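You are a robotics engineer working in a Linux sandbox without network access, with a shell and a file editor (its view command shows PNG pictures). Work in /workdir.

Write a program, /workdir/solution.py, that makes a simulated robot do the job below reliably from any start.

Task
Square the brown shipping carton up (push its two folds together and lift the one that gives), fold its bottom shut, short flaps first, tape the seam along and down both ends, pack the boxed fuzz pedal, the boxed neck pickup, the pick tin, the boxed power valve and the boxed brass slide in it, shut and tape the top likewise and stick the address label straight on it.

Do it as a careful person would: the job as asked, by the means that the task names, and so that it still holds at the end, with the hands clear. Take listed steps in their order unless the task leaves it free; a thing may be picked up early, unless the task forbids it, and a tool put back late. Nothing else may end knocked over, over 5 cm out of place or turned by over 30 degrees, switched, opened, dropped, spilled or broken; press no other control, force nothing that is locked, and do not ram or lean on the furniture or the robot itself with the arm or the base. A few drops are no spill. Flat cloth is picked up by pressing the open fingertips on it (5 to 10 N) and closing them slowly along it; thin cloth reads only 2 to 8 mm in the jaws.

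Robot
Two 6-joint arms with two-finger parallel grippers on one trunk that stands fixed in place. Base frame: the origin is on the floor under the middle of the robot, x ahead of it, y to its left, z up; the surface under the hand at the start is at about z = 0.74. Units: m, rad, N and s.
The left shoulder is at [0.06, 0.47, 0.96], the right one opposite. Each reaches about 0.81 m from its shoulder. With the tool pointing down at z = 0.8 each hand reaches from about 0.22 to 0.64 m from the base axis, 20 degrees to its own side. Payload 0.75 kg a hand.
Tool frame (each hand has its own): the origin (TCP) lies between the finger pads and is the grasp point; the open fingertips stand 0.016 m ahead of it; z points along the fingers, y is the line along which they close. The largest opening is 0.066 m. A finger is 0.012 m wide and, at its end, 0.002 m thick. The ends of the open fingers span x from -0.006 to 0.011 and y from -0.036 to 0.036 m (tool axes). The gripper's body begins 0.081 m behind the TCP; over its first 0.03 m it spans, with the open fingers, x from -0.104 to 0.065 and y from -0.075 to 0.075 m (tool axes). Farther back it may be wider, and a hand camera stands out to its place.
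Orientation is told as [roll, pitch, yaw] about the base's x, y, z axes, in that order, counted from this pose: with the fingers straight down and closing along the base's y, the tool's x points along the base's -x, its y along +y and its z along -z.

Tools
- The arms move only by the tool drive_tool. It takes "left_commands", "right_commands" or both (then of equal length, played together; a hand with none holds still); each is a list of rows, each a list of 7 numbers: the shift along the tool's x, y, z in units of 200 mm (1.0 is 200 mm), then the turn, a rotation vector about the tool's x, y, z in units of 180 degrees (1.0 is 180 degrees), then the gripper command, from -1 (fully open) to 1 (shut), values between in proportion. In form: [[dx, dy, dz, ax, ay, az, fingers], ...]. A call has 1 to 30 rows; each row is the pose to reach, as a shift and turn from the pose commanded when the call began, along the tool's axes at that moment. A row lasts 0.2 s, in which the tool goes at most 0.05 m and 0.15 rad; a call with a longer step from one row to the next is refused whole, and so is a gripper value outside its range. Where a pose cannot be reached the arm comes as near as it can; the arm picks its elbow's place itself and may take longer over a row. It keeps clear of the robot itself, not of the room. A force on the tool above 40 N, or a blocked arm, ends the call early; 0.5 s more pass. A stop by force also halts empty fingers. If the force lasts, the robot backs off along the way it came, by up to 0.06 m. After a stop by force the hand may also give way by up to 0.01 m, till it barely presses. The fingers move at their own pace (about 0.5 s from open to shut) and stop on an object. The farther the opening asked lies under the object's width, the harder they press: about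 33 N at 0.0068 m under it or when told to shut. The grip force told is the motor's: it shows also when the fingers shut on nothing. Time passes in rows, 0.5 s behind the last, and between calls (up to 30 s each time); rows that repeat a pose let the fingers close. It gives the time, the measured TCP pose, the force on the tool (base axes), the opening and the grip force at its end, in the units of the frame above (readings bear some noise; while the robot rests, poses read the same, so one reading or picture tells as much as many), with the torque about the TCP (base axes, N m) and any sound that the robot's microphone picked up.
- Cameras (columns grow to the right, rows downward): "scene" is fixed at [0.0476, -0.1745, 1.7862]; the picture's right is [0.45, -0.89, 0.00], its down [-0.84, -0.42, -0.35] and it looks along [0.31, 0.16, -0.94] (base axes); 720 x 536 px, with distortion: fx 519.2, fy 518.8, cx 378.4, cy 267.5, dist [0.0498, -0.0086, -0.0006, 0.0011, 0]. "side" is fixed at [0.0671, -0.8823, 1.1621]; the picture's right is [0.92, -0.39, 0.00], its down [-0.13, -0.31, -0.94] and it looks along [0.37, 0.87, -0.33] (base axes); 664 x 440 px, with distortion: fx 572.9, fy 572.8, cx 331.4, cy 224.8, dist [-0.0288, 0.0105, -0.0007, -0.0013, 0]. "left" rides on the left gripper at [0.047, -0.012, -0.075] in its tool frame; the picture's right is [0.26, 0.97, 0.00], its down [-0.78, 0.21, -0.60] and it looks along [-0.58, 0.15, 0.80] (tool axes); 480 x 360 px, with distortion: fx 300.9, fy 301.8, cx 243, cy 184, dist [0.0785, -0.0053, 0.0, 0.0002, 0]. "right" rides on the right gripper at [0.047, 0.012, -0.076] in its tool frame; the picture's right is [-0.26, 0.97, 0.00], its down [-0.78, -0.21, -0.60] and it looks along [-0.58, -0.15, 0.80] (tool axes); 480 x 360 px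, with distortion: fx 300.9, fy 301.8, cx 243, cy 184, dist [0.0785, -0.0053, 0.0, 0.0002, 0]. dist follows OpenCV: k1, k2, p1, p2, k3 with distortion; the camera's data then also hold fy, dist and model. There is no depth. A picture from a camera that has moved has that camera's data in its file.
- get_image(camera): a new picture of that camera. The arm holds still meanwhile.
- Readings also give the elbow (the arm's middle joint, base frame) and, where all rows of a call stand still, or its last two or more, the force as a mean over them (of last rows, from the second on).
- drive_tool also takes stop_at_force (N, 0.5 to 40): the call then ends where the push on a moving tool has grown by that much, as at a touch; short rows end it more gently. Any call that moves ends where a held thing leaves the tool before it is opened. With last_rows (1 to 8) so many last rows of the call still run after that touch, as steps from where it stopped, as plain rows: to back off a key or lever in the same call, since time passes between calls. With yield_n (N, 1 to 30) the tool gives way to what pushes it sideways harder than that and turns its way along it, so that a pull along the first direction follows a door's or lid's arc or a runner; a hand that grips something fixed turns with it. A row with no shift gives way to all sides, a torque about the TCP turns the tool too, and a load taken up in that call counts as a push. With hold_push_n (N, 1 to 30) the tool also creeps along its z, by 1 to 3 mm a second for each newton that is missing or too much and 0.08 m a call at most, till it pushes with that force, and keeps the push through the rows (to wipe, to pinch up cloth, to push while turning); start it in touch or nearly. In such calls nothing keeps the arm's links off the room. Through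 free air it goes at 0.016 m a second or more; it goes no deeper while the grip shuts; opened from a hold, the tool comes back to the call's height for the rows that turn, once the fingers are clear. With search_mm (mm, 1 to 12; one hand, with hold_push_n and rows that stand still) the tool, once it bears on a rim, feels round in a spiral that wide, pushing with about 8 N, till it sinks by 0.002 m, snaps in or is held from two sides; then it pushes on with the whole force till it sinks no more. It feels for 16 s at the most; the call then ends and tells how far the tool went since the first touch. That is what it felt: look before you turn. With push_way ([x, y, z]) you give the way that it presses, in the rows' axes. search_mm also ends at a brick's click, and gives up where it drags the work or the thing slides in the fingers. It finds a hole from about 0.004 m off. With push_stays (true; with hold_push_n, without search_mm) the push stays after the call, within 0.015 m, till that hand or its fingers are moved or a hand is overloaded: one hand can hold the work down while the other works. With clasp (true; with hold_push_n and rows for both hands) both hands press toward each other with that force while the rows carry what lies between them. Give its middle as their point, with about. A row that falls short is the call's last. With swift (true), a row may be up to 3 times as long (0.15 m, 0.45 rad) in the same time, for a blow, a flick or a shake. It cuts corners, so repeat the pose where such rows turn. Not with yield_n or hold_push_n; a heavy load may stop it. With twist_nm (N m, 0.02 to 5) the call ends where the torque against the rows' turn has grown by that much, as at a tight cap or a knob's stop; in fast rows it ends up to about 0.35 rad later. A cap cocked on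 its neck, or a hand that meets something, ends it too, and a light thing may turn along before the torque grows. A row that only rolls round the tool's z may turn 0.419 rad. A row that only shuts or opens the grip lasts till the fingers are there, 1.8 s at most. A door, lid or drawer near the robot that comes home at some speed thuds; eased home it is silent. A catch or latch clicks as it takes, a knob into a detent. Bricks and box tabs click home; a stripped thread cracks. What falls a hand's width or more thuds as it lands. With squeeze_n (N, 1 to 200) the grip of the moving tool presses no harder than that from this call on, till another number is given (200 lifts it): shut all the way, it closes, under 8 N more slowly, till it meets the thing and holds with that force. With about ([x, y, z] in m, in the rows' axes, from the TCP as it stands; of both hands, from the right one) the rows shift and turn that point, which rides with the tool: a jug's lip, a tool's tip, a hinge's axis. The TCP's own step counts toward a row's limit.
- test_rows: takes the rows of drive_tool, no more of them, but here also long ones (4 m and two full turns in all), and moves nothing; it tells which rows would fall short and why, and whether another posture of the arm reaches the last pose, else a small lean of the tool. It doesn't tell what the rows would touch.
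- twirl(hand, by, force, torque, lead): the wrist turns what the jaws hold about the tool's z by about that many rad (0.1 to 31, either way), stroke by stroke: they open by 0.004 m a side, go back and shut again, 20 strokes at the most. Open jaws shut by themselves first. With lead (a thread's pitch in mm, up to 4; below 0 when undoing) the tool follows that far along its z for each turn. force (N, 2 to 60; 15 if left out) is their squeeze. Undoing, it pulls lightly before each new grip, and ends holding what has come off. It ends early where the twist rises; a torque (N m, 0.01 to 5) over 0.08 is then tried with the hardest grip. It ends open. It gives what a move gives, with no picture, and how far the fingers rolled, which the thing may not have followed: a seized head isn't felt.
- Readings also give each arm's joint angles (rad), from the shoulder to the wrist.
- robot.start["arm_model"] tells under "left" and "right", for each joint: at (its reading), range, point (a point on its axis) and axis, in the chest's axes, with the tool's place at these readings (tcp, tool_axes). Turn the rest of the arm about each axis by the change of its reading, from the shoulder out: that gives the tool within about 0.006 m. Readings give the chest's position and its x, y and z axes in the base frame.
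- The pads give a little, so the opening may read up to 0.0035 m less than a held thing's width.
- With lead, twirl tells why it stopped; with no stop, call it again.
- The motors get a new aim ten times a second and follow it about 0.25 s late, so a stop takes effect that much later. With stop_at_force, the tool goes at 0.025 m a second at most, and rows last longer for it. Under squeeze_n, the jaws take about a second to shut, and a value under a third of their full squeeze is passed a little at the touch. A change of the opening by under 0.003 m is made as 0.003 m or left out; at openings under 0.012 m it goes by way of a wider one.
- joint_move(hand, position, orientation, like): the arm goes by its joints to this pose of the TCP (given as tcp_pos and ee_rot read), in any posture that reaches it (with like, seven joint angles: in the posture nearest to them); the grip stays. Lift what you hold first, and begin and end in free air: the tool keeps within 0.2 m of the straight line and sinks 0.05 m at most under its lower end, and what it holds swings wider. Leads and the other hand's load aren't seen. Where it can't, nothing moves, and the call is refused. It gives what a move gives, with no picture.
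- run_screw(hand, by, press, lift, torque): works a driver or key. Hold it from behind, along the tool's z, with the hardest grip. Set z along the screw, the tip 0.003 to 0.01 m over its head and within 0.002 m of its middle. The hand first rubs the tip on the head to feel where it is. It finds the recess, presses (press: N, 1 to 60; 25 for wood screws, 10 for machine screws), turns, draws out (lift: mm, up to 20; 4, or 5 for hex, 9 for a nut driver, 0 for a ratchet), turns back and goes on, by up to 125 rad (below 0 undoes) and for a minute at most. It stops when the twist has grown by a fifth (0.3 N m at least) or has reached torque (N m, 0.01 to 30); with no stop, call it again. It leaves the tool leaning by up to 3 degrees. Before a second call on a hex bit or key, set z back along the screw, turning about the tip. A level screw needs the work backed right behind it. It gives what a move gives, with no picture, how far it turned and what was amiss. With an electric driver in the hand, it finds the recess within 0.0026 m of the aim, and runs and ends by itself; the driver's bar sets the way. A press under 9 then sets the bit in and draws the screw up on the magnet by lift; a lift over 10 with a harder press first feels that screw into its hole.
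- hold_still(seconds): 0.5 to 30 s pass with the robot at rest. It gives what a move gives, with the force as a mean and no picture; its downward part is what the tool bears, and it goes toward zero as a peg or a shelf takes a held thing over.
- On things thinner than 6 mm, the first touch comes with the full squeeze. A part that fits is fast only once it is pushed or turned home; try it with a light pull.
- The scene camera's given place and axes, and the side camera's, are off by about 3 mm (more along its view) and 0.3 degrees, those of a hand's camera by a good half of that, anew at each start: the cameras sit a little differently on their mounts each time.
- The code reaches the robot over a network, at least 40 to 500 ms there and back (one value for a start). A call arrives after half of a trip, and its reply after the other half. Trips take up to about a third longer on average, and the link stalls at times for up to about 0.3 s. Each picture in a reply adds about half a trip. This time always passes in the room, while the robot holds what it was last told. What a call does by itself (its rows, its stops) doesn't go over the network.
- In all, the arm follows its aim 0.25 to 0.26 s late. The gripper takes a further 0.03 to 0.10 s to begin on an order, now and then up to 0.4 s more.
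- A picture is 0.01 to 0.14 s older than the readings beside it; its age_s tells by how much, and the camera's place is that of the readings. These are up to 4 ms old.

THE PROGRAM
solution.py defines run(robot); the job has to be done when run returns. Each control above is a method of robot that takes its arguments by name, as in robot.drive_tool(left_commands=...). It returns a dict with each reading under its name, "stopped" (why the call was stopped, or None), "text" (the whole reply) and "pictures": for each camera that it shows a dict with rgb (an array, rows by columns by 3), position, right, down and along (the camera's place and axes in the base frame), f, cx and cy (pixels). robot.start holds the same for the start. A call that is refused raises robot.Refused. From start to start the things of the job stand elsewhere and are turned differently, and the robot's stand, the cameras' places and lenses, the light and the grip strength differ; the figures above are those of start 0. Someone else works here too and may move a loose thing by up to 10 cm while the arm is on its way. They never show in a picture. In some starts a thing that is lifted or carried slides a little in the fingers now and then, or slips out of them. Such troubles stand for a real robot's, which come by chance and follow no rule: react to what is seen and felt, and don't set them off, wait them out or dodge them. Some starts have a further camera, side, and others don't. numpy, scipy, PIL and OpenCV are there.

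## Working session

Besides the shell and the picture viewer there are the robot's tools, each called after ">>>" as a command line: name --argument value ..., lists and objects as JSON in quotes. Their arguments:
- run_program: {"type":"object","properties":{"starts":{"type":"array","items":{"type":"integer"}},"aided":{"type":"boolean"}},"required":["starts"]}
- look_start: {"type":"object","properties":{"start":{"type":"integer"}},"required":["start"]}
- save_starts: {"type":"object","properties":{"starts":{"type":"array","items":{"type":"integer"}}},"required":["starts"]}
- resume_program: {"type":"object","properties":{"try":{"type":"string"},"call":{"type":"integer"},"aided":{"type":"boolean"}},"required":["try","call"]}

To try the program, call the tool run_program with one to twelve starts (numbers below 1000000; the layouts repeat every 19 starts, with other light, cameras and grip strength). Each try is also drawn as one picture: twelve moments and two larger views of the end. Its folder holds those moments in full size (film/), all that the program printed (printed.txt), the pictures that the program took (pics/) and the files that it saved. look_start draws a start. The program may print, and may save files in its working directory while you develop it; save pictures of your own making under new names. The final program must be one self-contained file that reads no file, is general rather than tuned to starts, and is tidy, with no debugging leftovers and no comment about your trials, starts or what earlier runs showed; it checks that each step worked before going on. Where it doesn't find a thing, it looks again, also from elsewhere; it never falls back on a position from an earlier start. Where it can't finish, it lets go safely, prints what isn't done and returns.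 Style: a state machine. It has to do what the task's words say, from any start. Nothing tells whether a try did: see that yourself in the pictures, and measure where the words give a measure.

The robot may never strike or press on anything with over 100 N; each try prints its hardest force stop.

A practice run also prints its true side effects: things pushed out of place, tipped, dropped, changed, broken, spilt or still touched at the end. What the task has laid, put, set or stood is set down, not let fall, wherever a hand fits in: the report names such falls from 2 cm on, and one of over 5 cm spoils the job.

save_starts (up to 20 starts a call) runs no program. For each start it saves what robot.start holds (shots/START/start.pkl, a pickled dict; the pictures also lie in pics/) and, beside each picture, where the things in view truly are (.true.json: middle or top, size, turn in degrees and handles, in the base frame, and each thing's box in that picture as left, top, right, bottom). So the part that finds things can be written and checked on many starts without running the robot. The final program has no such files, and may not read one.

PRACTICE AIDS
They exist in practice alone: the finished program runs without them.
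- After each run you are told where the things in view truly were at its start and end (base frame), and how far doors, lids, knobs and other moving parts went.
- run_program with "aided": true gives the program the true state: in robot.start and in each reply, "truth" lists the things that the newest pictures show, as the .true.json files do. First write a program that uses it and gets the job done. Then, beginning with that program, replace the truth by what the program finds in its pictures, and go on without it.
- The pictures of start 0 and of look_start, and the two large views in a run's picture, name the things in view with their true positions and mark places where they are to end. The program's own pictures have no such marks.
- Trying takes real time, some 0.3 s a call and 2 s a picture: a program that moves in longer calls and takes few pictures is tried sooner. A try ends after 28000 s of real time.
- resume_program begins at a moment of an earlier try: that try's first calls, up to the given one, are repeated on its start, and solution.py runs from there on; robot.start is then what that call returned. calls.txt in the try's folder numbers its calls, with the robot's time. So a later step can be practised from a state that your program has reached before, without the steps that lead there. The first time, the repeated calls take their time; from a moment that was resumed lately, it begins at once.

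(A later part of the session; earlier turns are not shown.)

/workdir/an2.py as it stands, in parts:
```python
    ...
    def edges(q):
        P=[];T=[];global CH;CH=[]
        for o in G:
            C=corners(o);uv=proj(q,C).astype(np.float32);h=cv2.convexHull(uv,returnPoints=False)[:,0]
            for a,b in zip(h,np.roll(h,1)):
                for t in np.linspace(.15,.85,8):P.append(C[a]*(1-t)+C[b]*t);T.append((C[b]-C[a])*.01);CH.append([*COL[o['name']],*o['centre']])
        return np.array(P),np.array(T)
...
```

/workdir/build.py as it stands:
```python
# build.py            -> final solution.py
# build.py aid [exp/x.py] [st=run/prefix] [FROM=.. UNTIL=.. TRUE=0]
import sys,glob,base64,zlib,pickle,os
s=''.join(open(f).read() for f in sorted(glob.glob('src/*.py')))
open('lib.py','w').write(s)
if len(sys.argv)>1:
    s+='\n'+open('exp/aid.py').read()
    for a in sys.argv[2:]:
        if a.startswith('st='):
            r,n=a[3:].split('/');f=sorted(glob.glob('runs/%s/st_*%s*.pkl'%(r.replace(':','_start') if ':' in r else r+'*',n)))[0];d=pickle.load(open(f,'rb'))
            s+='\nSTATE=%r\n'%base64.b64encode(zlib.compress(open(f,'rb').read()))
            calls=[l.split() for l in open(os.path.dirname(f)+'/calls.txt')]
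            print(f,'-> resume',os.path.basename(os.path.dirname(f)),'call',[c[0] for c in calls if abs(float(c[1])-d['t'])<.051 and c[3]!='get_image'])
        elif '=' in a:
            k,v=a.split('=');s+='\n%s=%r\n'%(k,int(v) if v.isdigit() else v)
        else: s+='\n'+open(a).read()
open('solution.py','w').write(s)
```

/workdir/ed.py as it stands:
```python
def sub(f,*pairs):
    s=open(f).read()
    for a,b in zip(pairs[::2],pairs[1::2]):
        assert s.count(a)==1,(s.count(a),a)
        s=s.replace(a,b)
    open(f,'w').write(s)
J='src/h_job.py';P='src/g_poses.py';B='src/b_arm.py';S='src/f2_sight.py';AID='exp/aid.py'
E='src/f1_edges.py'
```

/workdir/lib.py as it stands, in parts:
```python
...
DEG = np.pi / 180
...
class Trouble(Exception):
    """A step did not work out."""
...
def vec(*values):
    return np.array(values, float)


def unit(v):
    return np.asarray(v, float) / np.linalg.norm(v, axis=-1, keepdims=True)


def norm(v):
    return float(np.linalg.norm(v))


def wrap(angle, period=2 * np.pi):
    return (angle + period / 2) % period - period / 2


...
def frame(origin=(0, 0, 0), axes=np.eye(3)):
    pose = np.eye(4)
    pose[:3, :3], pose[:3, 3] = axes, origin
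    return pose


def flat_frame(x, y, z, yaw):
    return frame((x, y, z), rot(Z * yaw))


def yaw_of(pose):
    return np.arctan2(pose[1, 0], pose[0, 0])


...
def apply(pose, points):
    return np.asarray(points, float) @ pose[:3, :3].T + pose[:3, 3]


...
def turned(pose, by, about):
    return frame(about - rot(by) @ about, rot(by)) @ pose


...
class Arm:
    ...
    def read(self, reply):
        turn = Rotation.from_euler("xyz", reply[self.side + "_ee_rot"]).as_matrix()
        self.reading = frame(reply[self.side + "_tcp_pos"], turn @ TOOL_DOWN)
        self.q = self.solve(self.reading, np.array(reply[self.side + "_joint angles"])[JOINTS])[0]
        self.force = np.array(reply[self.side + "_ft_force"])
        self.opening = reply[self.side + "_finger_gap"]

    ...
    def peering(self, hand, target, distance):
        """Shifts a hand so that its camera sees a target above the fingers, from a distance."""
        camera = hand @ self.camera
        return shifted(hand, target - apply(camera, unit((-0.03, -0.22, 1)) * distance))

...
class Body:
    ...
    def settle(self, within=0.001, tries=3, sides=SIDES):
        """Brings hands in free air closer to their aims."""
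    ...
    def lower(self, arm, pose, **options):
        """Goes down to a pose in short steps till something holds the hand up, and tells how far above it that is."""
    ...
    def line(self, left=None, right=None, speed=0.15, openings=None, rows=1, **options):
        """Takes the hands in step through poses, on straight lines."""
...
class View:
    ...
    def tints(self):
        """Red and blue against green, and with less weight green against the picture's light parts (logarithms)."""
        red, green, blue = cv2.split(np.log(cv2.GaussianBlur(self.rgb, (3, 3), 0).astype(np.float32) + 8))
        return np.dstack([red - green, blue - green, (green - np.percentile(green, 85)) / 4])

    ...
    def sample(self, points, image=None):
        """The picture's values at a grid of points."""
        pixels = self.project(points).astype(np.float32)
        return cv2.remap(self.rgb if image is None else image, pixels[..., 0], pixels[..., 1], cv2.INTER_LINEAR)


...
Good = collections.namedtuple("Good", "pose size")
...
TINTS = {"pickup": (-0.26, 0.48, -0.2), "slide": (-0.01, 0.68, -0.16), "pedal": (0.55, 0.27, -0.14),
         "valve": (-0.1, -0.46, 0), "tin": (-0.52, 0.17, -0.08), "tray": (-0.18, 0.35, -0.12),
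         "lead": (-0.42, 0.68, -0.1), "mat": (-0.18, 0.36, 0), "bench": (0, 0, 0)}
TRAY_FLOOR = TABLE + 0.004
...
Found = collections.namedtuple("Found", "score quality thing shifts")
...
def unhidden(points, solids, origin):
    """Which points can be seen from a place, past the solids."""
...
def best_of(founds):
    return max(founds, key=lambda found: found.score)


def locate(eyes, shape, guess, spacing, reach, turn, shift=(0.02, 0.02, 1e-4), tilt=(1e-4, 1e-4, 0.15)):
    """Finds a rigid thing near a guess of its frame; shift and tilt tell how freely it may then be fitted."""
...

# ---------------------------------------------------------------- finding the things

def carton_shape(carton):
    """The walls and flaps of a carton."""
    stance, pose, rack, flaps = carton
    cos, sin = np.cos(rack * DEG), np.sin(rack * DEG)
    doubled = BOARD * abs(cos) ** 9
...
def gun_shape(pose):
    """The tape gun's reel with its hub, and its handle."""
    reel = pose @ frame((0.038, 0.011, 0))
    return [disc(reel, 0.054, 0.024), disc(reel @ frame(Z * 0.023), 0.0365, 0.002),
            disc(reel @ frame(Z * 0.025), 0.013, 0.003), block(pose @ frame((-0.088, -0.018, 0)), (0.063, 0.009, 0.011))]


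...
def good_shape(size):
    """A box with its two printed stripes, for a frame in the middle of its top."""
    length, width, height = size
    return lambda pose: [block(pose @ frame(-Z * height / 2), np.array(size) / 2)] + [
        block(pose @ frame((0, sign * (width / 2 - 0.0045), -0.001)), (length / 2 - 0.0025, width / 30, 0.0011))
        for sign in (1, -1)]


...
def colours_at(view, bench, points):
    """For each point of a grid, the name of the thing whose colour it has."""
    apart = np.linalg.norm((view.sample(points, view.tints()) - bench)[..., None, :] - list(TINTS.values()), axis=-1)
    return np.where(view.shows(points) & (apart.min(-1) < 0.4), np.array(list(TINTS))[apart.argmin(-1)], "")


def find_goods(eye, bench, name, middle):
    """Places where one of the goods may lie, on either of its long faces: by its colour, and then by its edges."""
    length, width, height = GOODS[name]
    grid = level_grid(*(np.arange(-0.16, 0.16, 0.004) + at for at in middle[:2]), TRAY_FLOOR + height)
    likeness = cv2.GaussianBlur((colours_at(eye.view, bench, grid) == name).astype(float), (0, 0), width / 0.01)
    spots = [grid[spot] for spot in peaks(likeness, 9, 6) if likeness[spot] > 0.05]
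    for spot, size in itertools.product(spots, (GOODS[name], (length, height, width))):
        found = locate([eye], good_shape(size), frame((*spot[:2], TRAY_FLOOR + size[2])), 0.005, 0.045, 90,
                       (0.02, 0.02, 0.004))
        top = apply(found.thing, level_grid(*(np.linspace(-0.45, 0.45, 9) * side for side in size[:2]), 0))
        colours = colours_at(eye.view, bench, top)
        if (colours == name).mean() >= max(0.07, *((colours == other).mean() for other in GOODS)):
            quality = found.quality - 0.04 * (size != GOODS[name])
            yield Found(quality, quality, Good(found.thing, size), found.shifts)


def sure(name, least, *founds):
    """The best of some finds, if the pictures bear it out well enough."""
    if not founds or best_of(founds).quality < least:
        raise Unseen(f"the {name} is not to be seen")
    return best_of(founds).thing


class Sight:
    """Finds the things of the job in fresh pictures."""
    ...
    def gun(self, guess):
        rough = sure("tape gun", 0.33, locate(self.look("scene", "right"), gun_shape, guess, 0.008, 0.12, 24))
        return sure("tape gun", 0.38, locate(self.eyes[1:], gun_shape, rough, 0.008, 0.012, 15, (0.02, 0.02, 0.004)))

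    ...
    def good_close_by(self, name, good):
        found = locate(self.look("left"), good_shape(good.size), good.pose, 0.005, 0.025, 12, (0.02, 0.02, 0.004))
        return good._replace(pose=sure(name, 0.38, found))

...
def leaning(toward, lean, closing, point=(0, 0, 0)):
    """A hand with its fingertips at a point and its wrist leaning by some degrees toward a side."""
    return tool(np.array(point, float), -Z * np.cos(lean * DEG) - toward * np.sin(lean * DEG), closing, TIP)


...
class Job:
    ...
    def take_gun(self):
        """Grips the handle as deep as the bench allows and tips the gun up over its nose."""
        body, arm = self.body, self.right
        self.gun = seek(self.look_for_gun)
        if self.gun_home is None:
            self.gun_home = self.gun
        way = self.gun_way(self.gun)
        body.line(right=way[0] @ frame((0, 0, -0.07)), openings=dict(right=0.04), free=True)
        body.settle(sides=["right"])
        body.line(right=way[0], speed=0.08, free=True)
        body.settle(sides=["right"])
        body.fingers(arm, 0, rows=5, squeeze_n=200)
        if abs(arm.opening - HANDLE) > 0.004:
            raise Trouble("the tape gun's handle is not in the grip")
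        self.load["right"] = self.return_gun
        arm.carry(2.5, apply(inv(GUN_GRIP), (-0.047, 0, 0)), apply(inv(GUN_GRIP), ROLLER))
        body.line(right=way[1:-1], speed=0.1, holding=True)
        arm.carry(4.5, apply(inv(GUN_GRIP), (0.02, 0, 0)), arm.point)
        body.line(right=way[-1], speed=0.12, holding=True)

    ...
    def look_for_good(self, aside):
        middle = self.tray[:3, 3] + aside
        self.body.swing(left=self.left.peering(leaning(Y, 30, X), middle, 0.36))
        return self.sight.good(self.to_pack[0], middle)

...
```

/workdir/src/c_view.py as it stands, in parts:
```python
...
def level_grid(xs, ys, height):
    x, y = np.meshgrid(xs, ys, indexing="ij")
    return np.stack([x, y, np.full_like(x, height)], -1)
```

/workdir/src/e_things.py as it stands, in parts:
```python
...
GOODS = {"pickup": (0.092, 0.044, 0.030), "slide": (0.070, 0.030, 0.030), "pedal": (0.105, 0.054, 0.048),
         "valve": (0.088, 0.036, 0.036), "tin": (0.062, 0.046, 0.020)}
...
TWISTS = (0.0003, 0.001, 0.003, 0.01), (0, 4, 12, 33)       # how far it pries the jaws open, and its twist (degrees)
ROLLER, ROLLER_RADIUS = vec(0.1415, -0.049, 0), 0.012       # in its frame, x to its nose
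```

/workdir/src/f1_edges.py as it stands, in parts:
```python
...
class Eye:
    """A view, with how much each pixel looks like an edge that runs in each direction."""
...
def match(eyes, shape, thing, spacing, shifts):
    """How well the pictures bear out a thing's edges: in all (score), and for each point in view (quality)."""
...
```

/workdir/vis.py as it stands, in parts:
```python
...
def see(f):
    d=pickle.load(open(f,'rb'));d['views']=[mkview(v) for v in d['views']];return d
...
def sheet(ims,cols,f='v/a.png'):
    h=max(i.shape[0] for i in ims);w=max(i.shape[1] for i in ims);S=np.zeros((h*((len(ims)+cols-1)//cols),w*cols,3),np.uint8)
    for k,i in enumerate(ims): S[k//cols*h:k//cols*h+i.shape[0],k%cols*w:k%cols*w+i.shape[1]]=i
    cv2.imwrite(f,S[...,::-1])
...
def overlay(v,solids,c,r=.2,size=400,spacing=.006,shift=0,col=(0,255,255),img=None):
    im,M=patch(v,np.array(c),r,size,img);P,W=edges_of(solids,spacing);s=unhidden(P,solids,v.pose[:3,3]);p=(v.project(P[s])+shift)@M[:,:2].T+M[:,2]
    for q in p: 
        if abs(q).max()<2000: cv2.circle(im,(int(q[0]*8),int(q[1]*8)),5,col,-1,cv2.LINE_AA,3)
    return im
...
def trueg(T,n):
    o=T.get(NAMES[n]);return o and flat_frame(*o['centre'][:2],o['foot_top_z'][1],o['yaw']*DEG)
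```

```bash
cd /workdir; export OMP_NUM_THREADS=1; python3 build.py; cat src/f1_edges.py; cat > ev6.py <<'E'
# ev6.py RUN... : gun fits; sheet of the worst
from vis import *
res=[]
for r in sys.argv[1:]:
  for f in sorted(glob.glob('runs/%s*/see_*_gun.pkl'%r)):
    d=see(f);eyes=[Eye(v) for v in d['views']];s=Sight(None);s.eyes=eyes;s.look=lambda *a:eyes;s.bench=d['bench']
    g=d['guess'][0] if isinstance(d['guess'],list) else d['guess']
    try: G=s.gun(g)
    except Unseen: print(f,'unseen');continue
    q=match(eyes[1:],gun_shape,G,.008,np.zeros((1,2))).quality;o=d['truth'].get('red tape gun')
    e=o and np.r_[(G[:3,3]-o['centre'])*1e3,yaw_of(G)/DEG-o['yaw']].round()
    res.append((q,f[5:27],e,overlay(d['views'][1],gun_shape(G),apply(G,(-.02,0,0)),.17,400,.004)))
res.sort(key=lambda x:x[0])
for x in res: print('%.2f'%x[0],x[1],x[2])
sheet([x[3] for x in res[:5]+res[-1:]],3)
E
python3 ev6.py 099 106
```

```text
# ---------------------------------------------------------------- fitting shapes to the edges in pictures
# A shape is a list of solids, each a frame, a convex outline in its xy plane, and half its height.

TURNS = 12      # directions in which edges are told apart
Found = collections.namedtuple("Found", "score quality thing shifts")


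def block(pose, half):
    return pose, np.array([(1, 1), (-1, 1), (-1, -1), (1, -1)]) * half[:2], half[2]


def disc(pose, radius, half_height):
    around = np.arange(20) * np.pi / 10
    return pose, radius * np.c_[np.cos(around), np.sin(around)], half_height


def edges_of(solids, spacing):
    """Points along the edges of a shape, and the way that the edge runs at each."""
    starts, ends = [], []
    for pose, outline, half in solids:
        upper, lower = (apply(pose, np.c_[outline, np.full(len(outline), z)]) for z in (half, -half))
        uprights = 4 if len(outline) == 4 else 0
        starts += [upper, lower, upper[:uprights]]
        ends += [np.roll(upper, 1, 0), np.roll(lower, 1, 0), lower[:uprights]]
    starts, spans = np.vstack(starts), np.vstack(ends) - np.vstack(starts)
    counts = (np.linalg.norm(spans, axis=1) / spacing + 0.47).astype(int)
    edge = np.repeat(np.arange(len(counts)), counts)
    share = (np.arange(len(edge)) - (np.cumsum(counts) - counts)[edge] + 0.5) / counts[edge]
    return starts[edge] + spans[edge] * share[:, None], unit(spans[edge])


def unhidden(points, solids, origin):
    """Which points can be seen from a place, past the solids."""
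    seen = np.ones(len(points), bool)
    for pose, outline, half in solids:
        sides = unit((outline - np.roll(outline, 1, 0))[:, ::-1] * (1, -1))
        normals = np.vstack([np.c_[sides, np.zeros(len(sides))], Z, -Z]) @ pose[:3, :3].T
        room = np.r_[(sides * outline).sum(1), half, half] - 0.0001 - normals @ (origin - pose[:3, 3])
        closing = (points - origin) @ normals.T + 1e-12
        crossed = room / closing
        seen &= np.where(closing < 0, crossed, 0).max(1) > np.where(closing > 0, crossed, 1).min(1).clip(None, 1)
    return seen


class Eye:
    """A view, with how much each pixel looks like an edge that runs in each direction."""

    def __init__(self, view):
        self.view, self.origin = view, view.pose[:3, 3]
        shades = np.log(view.rgb.astype(np.float32) + 25)
        shades += shades - shades.mean(2, keepdims=True)
        u, v = np.meshgrid(np.arange(-8, 9), np.arange(-8, 9))
        maps = []
        for turn in np.arange(TURNS) * np.pi / TURNS:
            along, across = u * np.cos(turn) + v * np.sin(turn), v * np.cos(turn) - u * np.sin(turn)
            kernel = across * np.exp(-(along / 3.3) ** 2 / 2 - (across / 0.85) ** 2 / 2)
            maps.append(np.linalg.norm(cv2.filter2D(shades, -1, kernel / np.abs(kernel).sum()), axis=2))
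        maps = np.dstack(maps)
        maps = (maps / (0.005 + cv2.GaussianBlur(maps.mean(2), (0, 0), 7))[..., None]) ** 2
        maps /= maps + 3.5
        self.maps = (maps - cv2.blur(maps, (29, 29)) / 2 - 0.08) * (view.free() > 0)[..., None]
        self.blurred = cv2.GaussianBlur(self.maps, (0, 0), 2.5)

    def trace(self, points, ways):
        """The pixels of points on edges, and the edges' normals and directions in the picture."""
        pixels = self.view.project(points)
        run = self.view.project(points + ways * 0.002) - pixels + 1e-9
        turn = np.rint(np.arctan2(run[..., 1], run[..., 0]) * TURNS / np.pi).astype(int) % TURNS
        return pixels, unit(run[..., ::-1] * (1, -1)), turn

    def edginess(self, pixels, turn, blurred=False):
        rows, columns, _ = self.maps.shape
        u, v = (np.rint(pixels[..., k]).astype(int).clip(0, size - 1) for k, size in enumerate((columns, rows)))
        return (self.blurred if blurred else self.maps)[v, u, turn] * self.view.inside(pixels)


def match(eyes, shape, thing, spacing, shifts):
    """How well the pictures bear out a thing's edges: in all (score), and for each point in view (quality)."""
    solids, found = shape(thing), []
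    points, ways = edges_of(solids, spacing)
    for eye, shift in zip(eyes, shifts):
        seen = unhidden(points, solids, eye.origin)
        pixels, normals, turn = eye.trace(points[seen], ways[seen])
        found += [v for v in np.max([eye.edginess(pixels + shift + normals * t, turn) for t in (-1, 0, 1)], 0) if v]
    return Found(sum(found) - 0.24 * len(found), sum(found) / max(len(found), len(points) / 6), thing, shifts)


def search(eyes, solids, spacing, about, reach, turn, count):
    """The likeliest few ways to slide a shape by up to a reach and turn it about a point, with their scores."""
    step = min(6 * norm(eye.origin - about) / eye.view.focal[0] for eye in eyes)
    radius = np.linalg.norm((edges_of(solids, spacing)[0] - about)[:, :2], axis=1).mean()
    slides = level_grid(*[step * np.arange(-(reach // step), reach // step + 1)] * 2, 0)
    turns = np.linspace(-turn, turn, 2 * int(turn * radius / step / 1.3 + 0.5) + 1) * (turn * radius > step * 0.65)
    scores = np.zeros((len(turns), *slides.shape[:2]))
    for score, angle in zip(scores, turns):
        moved = [(turned(pose, Z * angle, about), *rest) for pose, *rest in solids]
        points, ways = edges_of(moved, spacing)
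        for eye in eyes:
            seen = unhidden(points, moved, eye.origin)
            pixels = eye.view.project(points[seen] + slides[:, :, None])
            score += eye.edginess(pixels, eye.trace(points[seen], ways[seen])[2], True).sum(-1)
    return [(scores[k, i, j], shifted(turned(np.eye(4), Z * turns[k], about), slides[i, j]))
            for k, i, j in peaks(scores, 5, count)]


def peaks(values, size, count):
    found = np.argwhere(values == maximum_filter(values, size))
    return sorted(map(tuple, found), key=lambda index: -values[index])[:count]


def fit(eyes, shape, vary, spread, spacing):
    """Draws the thing vary(values) onto the edges near it; each picture may be off by a few pixels as a whole."""
    count, spread = len(spread), np.r_[spread, [1.5] * 2 * len(eyes)]
    scaled, steps = np.zeros(len(spread)), np.linspace(-2.4, 2.4, 17)
    for reach in (4, 4, 3, 3, 2, 2, 1.5, 1.5, 1.5):
        values = scaled * spread
        solids = shape(vary(values[:count]))
        points, ways = edges_of(solids, spacing)
        varied = np.array([edges_of(shape(vary((values + by)[:count])), spacing)[0] for by in np.diag(spread / 100)[:count]])
        firmness, pull = np.eye(len(spread)), -scaled
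        for k, eye in enumerate(eyes):
            seen, own = unhidden(points, solids, eye.origin), slice(count + 2 * k, count + 2 * k + 2)
            pixels, normals, turn = eye.trace(points[seen], ways[seen])
            slopes = np.zeros((len(spread), len(pixels)))
            slopes[:count] = ((eye.view.project(varied[:, seen]) - pixels) * normals).sum(-1) * 100
            slopes[own] = (normals * spread[own]).T
            across = pixels + values[own] + normals * (steps * reach)[:, None, None]
            odds = np.maximum(eye.edginess(across, turn), 0) ** 2 * np.exp(-steps ** 2 / 2)[:, None]
            weight = odds.sum(0) / (odds.sum(0) + 0.2) / (2 * reach) ** 2
            firmness += slopes * weight @ slopes.T
            pull += slopes * weight @ (steps * reach @ odds / (odds.sum(0) + 1e-9))
        scaled = scaled + 1.4 * np.linalg.solve(firmness, pull)
    values = scaled * spread
    return match(eyes, shape, vary(values[:count]), spacing, values[count:].reshape(-1, 2))


def best_of(founds):
    return max(founds, key=lambda found: found.score)


def locate(eyes, shape, guess, spacing, reach, turn, shift=(0.02, 0.02, 1e-4), tilt=(1e-4, 1e-4, 0.15)):
    """Finds a rigid thing near a guess of its frame; shift and tilt tell how freely it may then be fitted."""
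    def refine(seed):
        return fit(eyes, shape, lambda values: seed @ nudge(values), (*shift, *tilt), spacing)

    moves = search(eyes, shape(guess), 2 * spacing, guess[:3, 3], reach, turn * DEG, 5)
    return best_of(refine(move @ guess) for _, move in moves)
0.43 099_start42/see_08337_ None
0.44 106_start53/see_02446_ None
0.51 099_start44/see_02408_ None
0.51 099_start46/see_02550_ None
0.52 099_start44/see_07529_ None
0.53 099_start39/see_02556_ None
0.53 099_start41/see_10238_ [-9. -4. -0. -3.]
0.54 099_start51/see_02529_ None
0.54 099_start41/see_03650_ None
0.54 099_start46/see_09089_ [ 5.  3.  4. -0.]
0.54 099_start41/see_02311_ None
0.54 099_start41/see_09040_ [-10.  -3.  -1.  -2.]
0.54 099_start40/see_09193_ [ 1.  1. -3. -2.]
0.54 099_start46/see_10774_ [ 5.  3.  4. -1.]
0.54 106_start53/see_03109_ None
0.55 099_start51/see_09443_ None
0.55 099_start40/see_02607_ None
0.55 099_start42/see_02642_ None
0.55 099_start45/see_02895_ None
0.55 099_start45/see_09364_ None
0.55 099_start39/see_07575_ None
0.56 099_start42/see_08847_ [-7. -5.  3. -1.]
0.56 099_start40/see_08018_ [ 1.  2. -4. -2.]
0.58 099_start40/see_10535_ [ 1.  2. -4. -2.]
```

View /workdir/v/a.png

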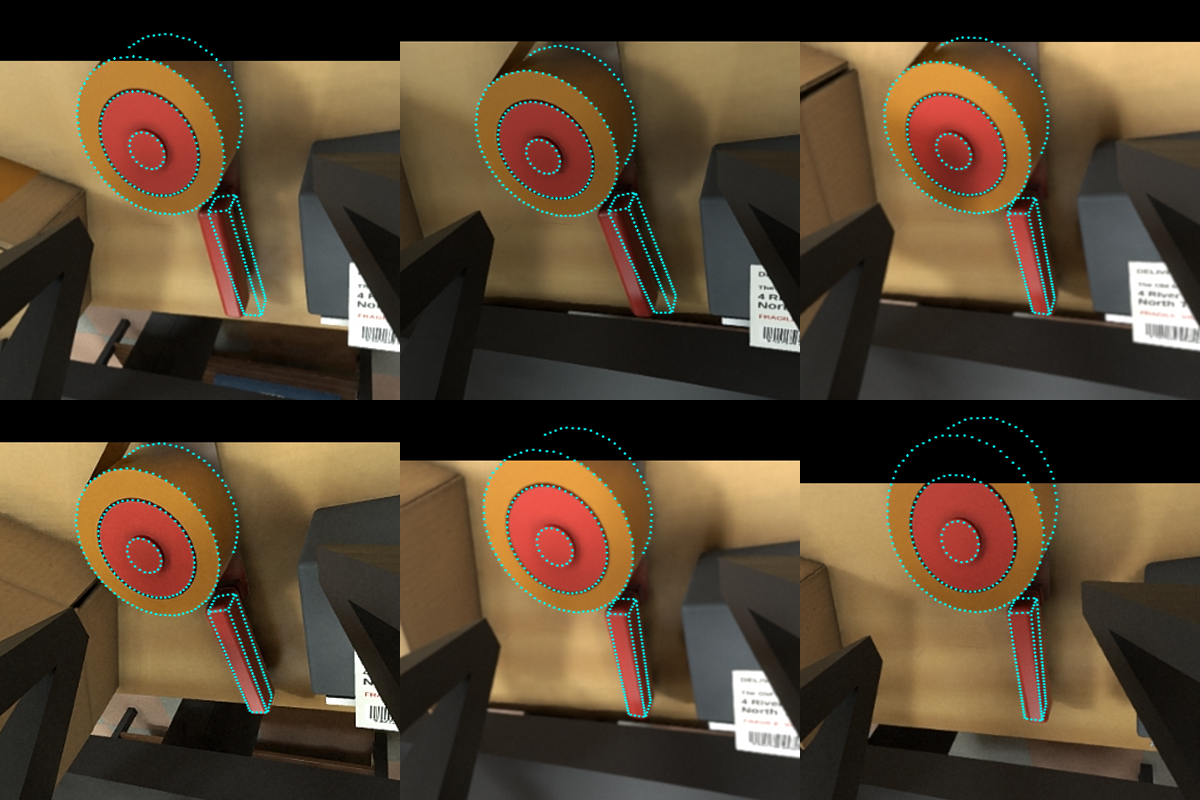

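```bash
cd /workdir; export OMP_NUM_THREADS=1; python3 - <<'E'
from ed import *
sub(S,'''        return sure("tape gun", 0.38, locate(self.eyes[1:], gun_shape, rough, 0.008, 0.012, 15, (0.02, 0.02, 0.004)))''',
'''        seeds = (turned(rough, Z * angle * DEG, apply(rough, REEL)) for angle in range(-9, 10, 3))
        return sure("tape gun", 0.44, *(locate(self.eyes[1:], gun_shape, seed, 0.008, 0, 0, CLOSE_FIT) for seed in seeds))''',
"reel = pose @ frame((0.038, 0.011, 0))","reel = pose @ frame(REEL)",
"""0.005, 0.045, 90,
                       (0.02, 0.02, 0.004))""","0.005, 0.045, 90, CLOSE_FIT)","0.005, 0.025, 12, (0.02, 0.02, 0.004))","0.005, 0.025, 12, CLOSE_FIT)",
"""finding the things

""","""finding the things

CLOSE_FIT = 0.02, 0.02, 0.004       # how freely a thing that is seen from close by may shift


""")
sub('src/e_things.py',"ROLLER, ROLLER_RADIUS = vec(0.1415, -0.049, 0), 0.012       # in its frame, x to its nose","REEL, ROLLER = vec(0.038, 0.011, 0), vec(0.1415, -0.049, 0)     # in its frame, x to its nose\nROLLER_RADIUS = 0.012")
sub(J,'''        body.line(right=way[0], speed=0.08, free=True)
        body.settle(sides=["right"])
''','''        if body.lower(arm, way[0] @ frame((0, 0, -0.012))) > 0.008:
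            raise Trouble("the fingers do not get round the tape gun's handle")
        body.line(right=way[0], speed=0.05, free=True)
        body.settle(sides=["right"])
''')
E
python3 build.py; python3 ev6.py 099 106 | head -8; cat > ev7.py <<'E'
# ev7.py RUN... : wide looks at goods; errors and qualities
from vis import *
import collections
res=[];Q=collections.defaultdict(list)
for r in sys.argv[1:]:
  for f in sorted(glob.glob('runs/%s*/see_*_good.pkl'%r)):
    d=see(f);eye=Eye(d['views'][0]);name,mid=d['guess'][:2]
    if os.environ.get('N') and name not in os.environ['N']: continue
    fs=list(find_goods(eye,d['bench'],name,mid));T=trueg(d['truth'],name)
    if T is None or not fs: print(f[5:27],name,'no truth' if T is None else 'none',len(fs));continue
    b=best_of(fs);G=b.thing.pose;e=np.r_[(G-T)[:3,3]*1e3,wrap(yaw_of(G)-yaw_of(T),np.pi)/DEG].round();side=b.thing.size!=GOODS[name]
    bad=side or b.quality<.42 or abs(e).max()>7;Q[name].append(b.quality)
    if bad: print(f[5:27],name,'%.2f'%b.quality,'SIDE'*side,e,['%.2f'%x.quality for x in fs]);res.append((b.quality,overlay(d['views'][0],good_shape(b.thing.size)(G),G[:3,3],.075,300,.004)))
for k,v in Q.items(): print(k,np.sort(v).round(2))
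if res: sheet([x[1] for x in res[:12]],4)
E
python3 ev7.py 099
```

```text
0.51 099_start44/see_02408_ None
0.51 099_start46/see_02550_ None
0.52 099_start44/see_07529_ None
0.53 106_start53/see_02446_ None
0.53 099_start41/see_10238_ [-9. -4. -0. -3.]
0.53 099_start39/see_02556_ None
0.54 099_start46/see_09089_ [ 5.  3.  4. -0.]
0.54 099_start41/see_03650_ None
099_start39/see_05425_ pedal 0.27  [-2. 22. -0.  6.] ['0.27', '0.26']
099_start39/see_05443_ pedal 0.38  [-0. 48.  0. -2.] ['0.38', '0.31']
099_start41/see_05979_ pickup 0.50  [-1. -8. -6.  1.] ['0.34', '0.50']
099_start41/see_06700_ pedal 0.34 SIDE [-11.  13.   6.   2.] ['0.27', '0.34']
099_start41/see_06719_ pedal 0.36  [-4. 31. -2. -1.] ['0.36', '0.33']
099_start41/see_07788_ tin 0.53  [-4. -8. -5. -2.] ['0.53', '0.31']
099_start42/see_05405_ pickup 0.54  [-1. -9. -4.  1.] ['0.39', '0.54']
099_start42/see_06228_ pedal 0.43 SIDE [-9. 10.  8.  1.] ['0.29', '0.43']
099_start42/see_06963_ tin 0.54  [ -4. -10.  -5.  -3.] ['0.54', '0.38']
099_start44/see_05484_ pedal 0.43 SIDE [-2. 12.  9.  1.] ['0.31', '0.43']
099_start45/see_05818_ pickup 0.50  [  6. -13.  -3.   1.] ['0.35', '0.24', '0.50']
099_start45/see_06262_ slide 0.35  [ 53. -11.  -0.  11.] ['0.35', '0.35']
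099_start45/see_06286_ slide none 0
099_start45/see_06315_ slide 0.50  [ 4. -8. -1.  1.] ['0.50', '0.50', '0.50', '0.50']
099_start45/see_06824_ pedal 0.38 SIDE [-2.  4.  8.  0.] ['0.30', '0.38']
099_start45/see_06850_ pedal 0.35  [ 5. 41. -1. -3.] ['0.35', '0.30']
099_start45/see_06880_ pedal 0.53  [ 7. -9. -2. -1.] ['0.53', '0.43']
099_start45/see_07315_ valve 0.48  [ 3. -8. -0.  1.] ['0.48', '0.48']
099_start45/see_07796_ tin 0.51  [  2. -12.  -3.  -3.] ['0.51', '0.35']
099_start46/see_05833_ slide 0.55  [-3.  8. -1.  3.] ['0.55', '0.55']
099_start46/see_06228_ pedal 0.41 SIDE [-12.  22.   7.   2.] ['0.28', '0.41']
099_start46/see_06714_ pedal 0.43 SIDE [-11.  21.   7.   2.] ['0.31', '0.43']
099_start46/see_07071_ valve 0.53  [-4.  9. -2.  2.] ['0.53', '0.53']
099_start46/see_07407_ valve 0.51  [-4.  9. -2.  1.] ['0.51', '0.51']
099_start51/see_06711_ slide 0.38  [51. -8. -1.  8.] ['0.38', '0.38']
099_start51/see_06730_ slide 0.33  [52. -5. -0.  2.] ['0.33', '0.33']
099_start51/see_07215_ pedal 0.38 SIDE [-5. 14.  9.  2.] ['0.28', '0.38']
099_start51/see_07235_ pedal 0.38  [ 2. 48. -1. -2.] ['0.38', '0.32']
pickup [0.5  0.5  0.52 0.53 0.53 0.53 0.54 0.55]
slide [0.33 0.35 0.38 0.48 0.5  0.53 0.54 0.55 0.55 0.56 0.56 0.59]
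pedal [0.27 0.34 0.35 0.36 0.38 0.38 0.38 0.38 0.41 0.43 0.43 0.43 0.53 0.55 0.55 0.57 0.57]
valve [0.48 0.49 0.49 0.51 0.52 0.53 0.53 0.53 0.53 0.55 0.62]
tin [0.51 0.53 0.53 0.53 0.53 0.54 0.54 0.54]
```

View /workdir/v/a.png

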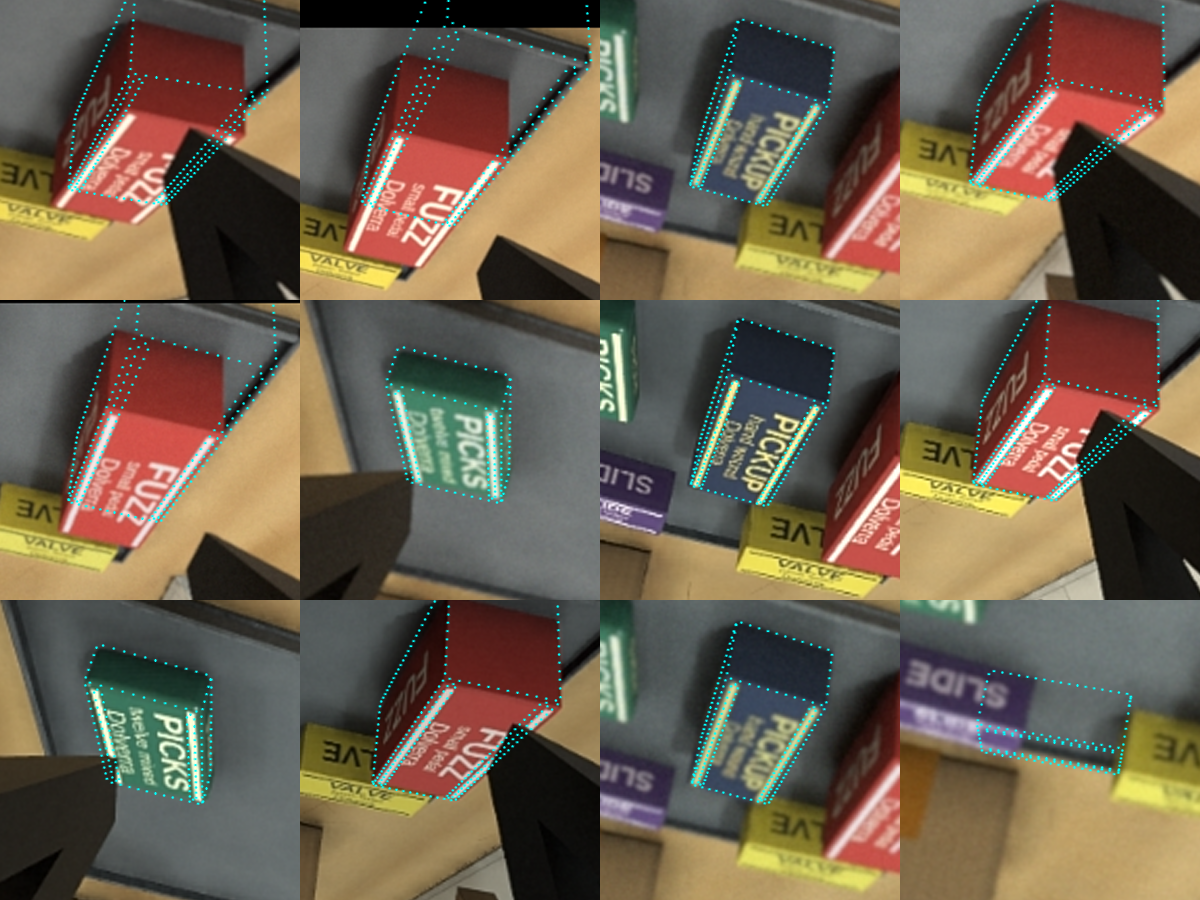

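```bash
cd /workdir; export OMP_NUM_THREADS=1; cat src/c_view.py | sed -n 1,90p | grep -n "def " ; python3 - <<'E'
from ed import *
s=open(S).read();a=s.index('def find_goods');b=s.index('def sure(')
s=s[:a]+'''def find_goods(eye, bench, name, middle):
    """Places where one of the goods may lie, on either of its long faces: by its colour, and then by its edges."""
    length, width, height = GOODS[name]
    grid = level_grid(*(np.arange(-0.18, 0.18, 0.004) + at for at in middle[:2]), TRAY_FLOOR + height / 2)
    likeness = cv2.GaussianBlur((colours_at(eye.view, bench, grid) == name).astype(float), (0, 0), 2.5)
    count, patches = cv2.connectedComponents(np.uint8(likeness > max(0.06, likeness.max() / 4)))
    patches = sorted((grid[patches == k] for k in range(1, count)), key=len)[-4:]
    for patch, size in itertools.product(patches, dict.fromkeys((GOODS[name], (length, height, width)))):
        guess = frame((*patch.mean(0)[:2], TRAY_FLOOR + size[2]))
        found = best_of(locate([eye], good_shape(size), guess @ flat_frame(0, 0, 0, yaw), 0.005, 0.024, 30, CLOSE_FIT)
                        for yaw in (0, np.pi / 3, -np.pi / 3))
        behind = patch + unit(patch - eye.origin) * length
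        covered = 1 - unhidden(behind, good_shape(size)(found.thing), eye.origin).mean()
        top = apply(found.thing, level_grid(*(np.linspace(-0.45, 0.45, 9) * side for side in size[:2]), 0))
        colours = colours_at(eye.view, bench, top)
        if (colours == name).mean() >= max(0.07, *((colours == other).mean() for other in GOODS)):
            quality = found.quality - 0.04 * (size != GOODS[name]) - max(0, 0.55 - covered)
            yield Found(quality, quality, Good(found.thing, size), found.shifts)


'''+s[b:]
open(S,'w').write(s)
E
sed -i 's/abs(e).max()>7/abs(e).max()>14/' ev7.py; python3 build.py; time python3 ev7.py 099 098
```

```text
7:    def __init__(self, picture, camera, body):
20:    def place(self, body):
27:    def project(self, points):
38:    def local_rays(self, pixels):
43:    def on_level(self, pixels, height):
47:    def inside(self, pixels, margin=2):
51:    def free(self):
67:    def tints(self):
72:    def shows(self, points):
75:    def sample(self, points, image=None):
81:def level_grid(xs, ys, height):
099_start39/see_04669_ pickup 0.36  [ 1. 12. -3.  3.] ['0.36', '0.23']
099_start40/see_05002_ pickup 0.38  [ 1. 18. -6.  3.] ['0.36', '0.38', '0.31']
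099_start41/see_05979_ pickup 0.35  [-1. 11. -5.  3.] ['0.31', '0.35']
099_start42/see_05405_ pickup 0.38  [ 0.  8. -5.  2.] ['0.33', '0.38', '0.24']
099_start44/see_04683_ pickup 0.38  [ 7.  9. -5.  3.] ['0.33', '0.38', '0.24']
099_start45/see_05818_ pickup 0.35  [ 6.  5. -4.  3.] ['0.35', '0.23']
099_start45/see_06262_ slide 0.33  [ 19. -25.  -1.  39.] ['0.33']
099_start45/see_06286_ slide none 0
099_start46/see_05043_ pickup 0.37  [-3. 20. -5.  4.] ['0.31', '0.37', '0.23']
099_start51/see_06340_ pickup 0.37  [ 3. 11. -4.  3.] ['0.37', '0.27']
099_start51/see_06711_ slide 0.32  [ 13. -16.  -0.  33.] ['0.32']
099_start51/see_06730_ slide none 0
098_start38/see_04912_ pickup 0.35  [ 7. 14. -4.  3.] ['0.29', '0.35', '0.24']
pickup [0.35 0.35 0.35 0.36 0.37 0.37 0.38 0.38 0.38]
slide [0.32 0.33 0.48 0.5  0.5  0.53 0.54 0.54 0.55 0.56 0.56 0.59]
pedal [0.51 0.52 0.52 0.52 0.53 0.54 0.54 0.54 0.54 0.55 0.55 0.55 0.55 0.55 0.56 0.57 0.57 0.58]
valve [0.49 0.49 0.49 0.5  0.51 0.52 0.53 0.53 0.53 0.53 0.55 0.62]
tin [0.51 0.53 0.53 0.53 0.53 0.53 0.54 0.54 0.54]
real	0m47.523s
user	0m44.458s
sys	0m0.325s
```

```bash
cd /workdir; export OMP_NUM_THREADS=1; python3 - <<'E'
from ed import *
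sub(S,"""    for patch, size in itertools.product(patches, dict.fromkeys((GOODS[name], (length, height, width)))):
        guess = frame((*patch.mean(0)[:2], TRAY_FLOOR + size[2]))
        found = best_of(locate([eye], good_shape(size), guess @ flat_frame(0, 0, 0, yaw), 0.005, 0.024, 30, CLOSE_FIT)
                        for yaw in (0, np.pi / 3, -np.pi / 3))
""","""    for patch, size, yaw in itertools.product(patches, {GOODS[name], (length, height, width)}, (0, 60, 120)):
        guess = flat_frame(*patch.mean(0)[:2], TRAY_FLOOR + size[2], yaw * DEG)
        found = locate([eye], good_shape(size), guess, 0.005, 0.04, 32, CLOSE_FIT)
""")
E
python3 build.py; time python3 ev7.py 099 098 | cut -c1-150; python3 - <<'E'
from vis import *
ims=[]
for f,n in (('runs/099_start45/see_06262_good.pkl','slide'),('runs/099_start45/see_06286_good.pkl','slide'),('runs/099_start51/see_06730_good.pkl','slide'),('runs/099_start44/see_04683_good.pkl','pickup')):
    d=see(f);v=d['views'][0];t=v.tints()-d['bench'];ap=np.linalg.norm(t[...,None,:]-list(TINTS.values()),axis=-1);k=ap.argmin(-1);k[ap.min(-1)>.4]=9
    pal=np.array([(0,0,255),(200,0,255),(255,0,0),(255,255,0),(0,200,0),(90,90,90),(0,200,255),(140,140,140),(200,160,100),(0,0,0)],np.uint8)
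    ims+=[v.rgb[:230,60:360],pal[k][:230,60:360]]
    T=trueg(d['truth'],n);print(v.sample(apply(T,[(0,0,0),(0,.015,-.015),(0,-.015,-.015)]),t).round(2))
sheet(ims,4)
E
```

```text
099_start41/see_06322_ slide 0.32  [  8. -10.  -1.  32.] ['0.31', '0.32', '0.25']
099_start42/see_05802_ slide 0.26  [ 46. -12.  -1.   1.] ['0.26', '0.23', '0.24']
099_start45/see_06262_ slide 0.29  [ 20. -10.   2. -17.] ['0.18', '0.18', '0.29']
099_start45/see_06286_ slide none 0
099_start51/see_06711_ slide 0.33  [ 14. -16.  -0.  34.] ['0.33', '0.09', '0.17']
099_start51/see_06730_ slide 0.25  [28. 16. -1. 85.] ['0.25']
pickup [0.5  0.5  0.52 0.52 0.53 0.53 0.53 0.54 0.56]
slide [0.25 0.26 0.29 0.32 0.33 0.5  0.5  0.53 0.54 0.55 0.55 0.56 0.59]
pedal [0.51 0.52 0.52 0.52 0.53 0.54 0.54 0.54 0.54 0.55 0.55 0.55 0.55 0.55 0.56 0.57 0.57 0.57]
valve [0.48 0.49 0.49 0.5  0.51 0.52 0.53 0.53 0.53 0.53 0.55 0.62]
tin [0.51 0.53 0.53 0.53 0.53 0.54 0.54 0.54 0.54]
[[[-0.07  0.5  -0.04]]

 [[-0.03  0.49 -0.11]]

 [[ 0.08  0.76 -0.28]]]
[[[-0.02  0.11 -0.31]]

 [[ 0.01  0.4  -0.32]]

 [[-0.04  0.08 -0.3 ]]]
[[[-0.02  0.09 -0.31]]

 [[-0.03  0.1  -0.3 ]]

 [[-0.02  0.11 -0.31]]]
[[[-0.23  0.36 -0.14]]

 [[-0.23  0.34 -0.14]]

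 [[-0.26  0.47 -0.26]]]
real	1m1.089s
user	0m58.679s
sys	0m0.434s
```

View /workdir/v/a.png

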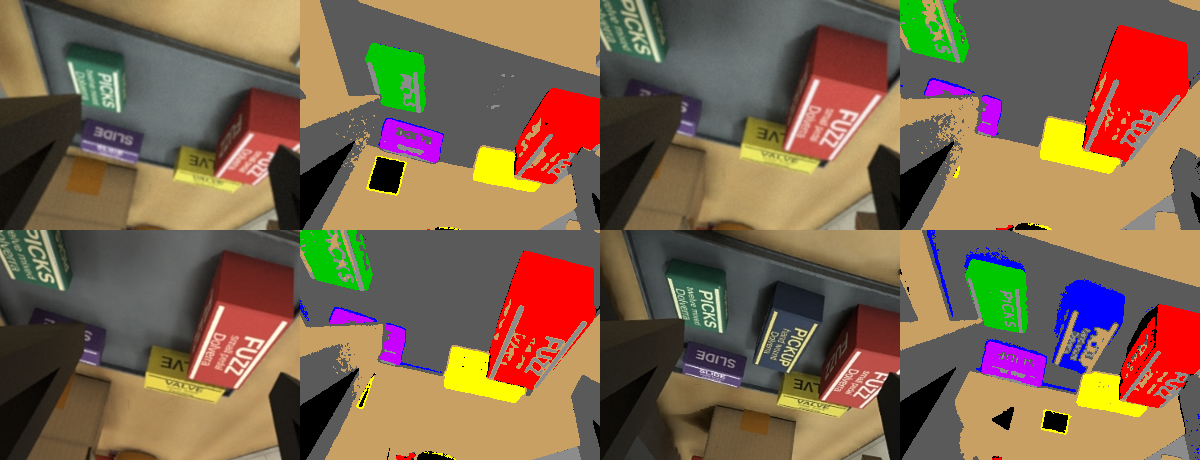

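```bash
cd /workdir; python3 - <<'E'
from ed import *
sub(J,"self.left.peering(leaning(Y, 30, X), middle, 0.36)","self.left.peering(leaning(Y, 10, X), middle, 0.36)")
E
for s in 41 46 40; do echo == $s; grep -B9 "TROUBLE.*take_good\|TROUBLE.*stow_good" runs/099_start$s/log.txt | sed 's/  */ /g' | cut -c1-150; done
```

```text
== 41
467 714.0 take_good:1685 | l[0.495 0.255 0.791] e[ 3 0 -2] F[-5 3 1] g0.0530 
468 714.8 take_good:1686 | l[0.493 0.255 0.791] e[ 0 0 -2] F[ 6 -4 -2] g0.0530 
469 715.6 take_good:1686 | l[0.492 0.256 0.792] e[-1 1 -1] F[ 5 -2 -3] g0.0530 
470 716.5 take_good:1686 | l[0.492 0.256 0.792] e[0 1 0] F[ 5 -2 -2] g0.0530 
471 717.4 take_good:1687 | l[0.494 0.254 0.784] e[ 1 -1 1] F[0 0 2] g0.0530 
472 718.2 take_good:1687 | l[0.494 0.254 0.774] e[2 0 1] F[ 1 -1 2] g0.0530 
473 719.0 take_good:1687 | l[0.494 0.255 0.764] e[2 0 1] F[ 2 -2 2] g0.0530 
474 721.8 take_good:1689 | l[0.492 0.254 0.762] e[ 0 -1 -1] F[-2 0 3] g0.0354 
475 723.1 take_good:1694 | l[0.493 0.255 0.842] e[1 0 0] F[-1 0 -3] g0.0315 stopped in row 3 (left hand): the held thing left the tool; the commanded 
TROUBLE stopped in row 3 (left hand): the held thing left the tool; the commanded pose is now the measured one [('take_good', 1694), ('line', 382)]
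== 46
 *good_close_by slide [0.362 0.374 0.773] e[-3 4 -1 0] q 0.53
351 555.0 take_good:1685 | l[0.361 0.375 0.787] e[-2 1 -1] F[-1 0 1] g0.0479 
352 555.8 take_good:1686 | l[0.363 0.373 0.789] e[ 0 -1 1] F[-5 1 1] g0.0479 
353 556.7 take_good:1686 | l[0.363 0.374 0.787] e[0 0 0] F[0 0 0] g0.0479 
354 557.6 take_good:1687 | l[0.364 0.374 0.779] e[1 0 1] F[ 0 -1 2] g0.0479 
355 558.4 take_good:1687 | l[0.364 0.374 0.768] e[1 0 0] F[0 0 2] g0.0479 
356 559.2 take_good:1687 | l[0.363 0.374 0.757] e[1 0 0] F[ 0 -1 2] g0.0479 
357 562.3 take_good:1689 | l[0.362 0.375 0.756] e[ 0 1 -2] F[-2 -1 2] g0.0296 
358 563.6 take_good:1694 | l[0.364 0.376 0.837] e[ 1 2 -1] F[ 0 -1 -2] g0.0209 stopped in row 3 (left hand): the held thing left the tool; the command
TROUBLE stopped in row 3 (left hand): the held thing left the tool; the commanded pose is now the measured one [('take_good', 1694), ('line', 382)]
--
408 636.1 take_good:1694 | l[0.508 0.465 0.858] e[-1 0 -4] F[ 1 0 -4] g0.0540 
== stow_good 636.1
409 639.1 stow_good:1706 | l[0.364 0.074 0.954] e[ 2 5 -8] F[-4 5 -3] g0.0540 
 *check_unmoved None q 0.36 0.36
411 642.1 stow_good:1708 | l[0.383 0.071 0.844] e[ 4 3 -7] F[ 1 0 -1] g0.0540 
412 642.9 stow_good:1709 | l[0.379 0.069 0.845] e[ 0 1 -6] F[ 4 -5 -4] g0.0540 
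413 643.8 stow_good:1709 | l[0.378 0.069 0.848] e[-1 1 -2] F[ 0 -1 -5] g0.0540 
414 644.6 stow_good:1709 | l[0.38 0.066 0.852] e[ 1 -1 1] F[ 2 -2 -6] g0.0540 
415 645.5 stow_good:1710 | l[0.38 0.065 0.844] e[ 1 -2 6] F[0 0 0] g0.0540 
TROUBLE the pedal finds no room in the carton [('stow_good', 1714)]
--
 *good valve [0.491 0.368 0.778] e[-4 9 -2 2] q 0.53
464 711.2 take_good:1682 | l[0.476 0.361 0.861] e[ 2 -4 -2] F[-4 2 1] g0.0638 
 *good_close_by valve [0.492 0.364 0.781] e[-3 5 1 1] q 0.62
466 713.0 take_good:1685 | l[0.492 0.364 0.795] e[0 0 0] F[-6 1 1] g0.0540 
467 713.8 take_good:1687 | l[0.493 0.365 0.786] e[1 1 0] F[1 0 2] g0.0540 
468 714.7 take_good:1687 | l[0.493 0.365 0.776] e[1 1 0] F[0 0 2] g0.0540 
469 715.5 take_good:1687 | l[0.493 0.365 0.766] e[1 0 1] F[ 1 -1 1] g0.0540 
470 718.8 take_good:1689 | l[0.492 0.364 0.765] e[ 0 0 -1] F[0 0 3] g0.0353 
471 721.0 take_good:1694 | l[0.492 0.367 0.846] e[0 2 1] F[ 0 0 -1] g0.0179 stopped in row 3 (left hand): the held thing left the tool; the commanded 
TROUBLE stopped in row 3 (left hand): the held thing left the tool; the commanded pose is now the measured one [('take_good', 1694), ('line', 382)]
== 40
 *good_close_by valve [0.447 0.163 0.775] e[ 2 4 -5 0] q 0.62
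423 614.0 take_good:1685 | l[0.447 0.165 0.789] e[ 1 2 -1] F[-6 4 0] g0.0538 
424 614.8 take_good:1686 | l[0.447 0.162 0.789] e[ 0 -1 -1] F[ 1 -1 -2] g0.0538 
425 615.6 take_good:1686 | l[0.448 0.165 0.79 ] e[1 1 0] F[ 7 -4 -2] g0.0538 
426 616.4 take_good:1686 | l[0.446 0.163 0.79 ] e[-1 0 0] F[ 7 -6 -2] g0.0538 
427 617.1 take_good:1687 | l[0.445 0.162 0.781] e[-2 -2 1] F[-2 2 2] g0.0538 
428 617.9 take_good:1687 | l[0.444 0.162 0.769] e[-3 -1 -1] F[-4 2 2] g0.0538 
429 618.7 take_good:1687 | l[0.446 0.161 0.763] e[-1 -2 3] F[0 1 2] g0.0538 
430 622.5 take_good:1689 | l[0.444 0.163 0.76 ] e[-3 -1 -1] F[-3 3 0] g0.0000 
TROUBLE the valve is not in the grip [('take_good', 1692)]
```

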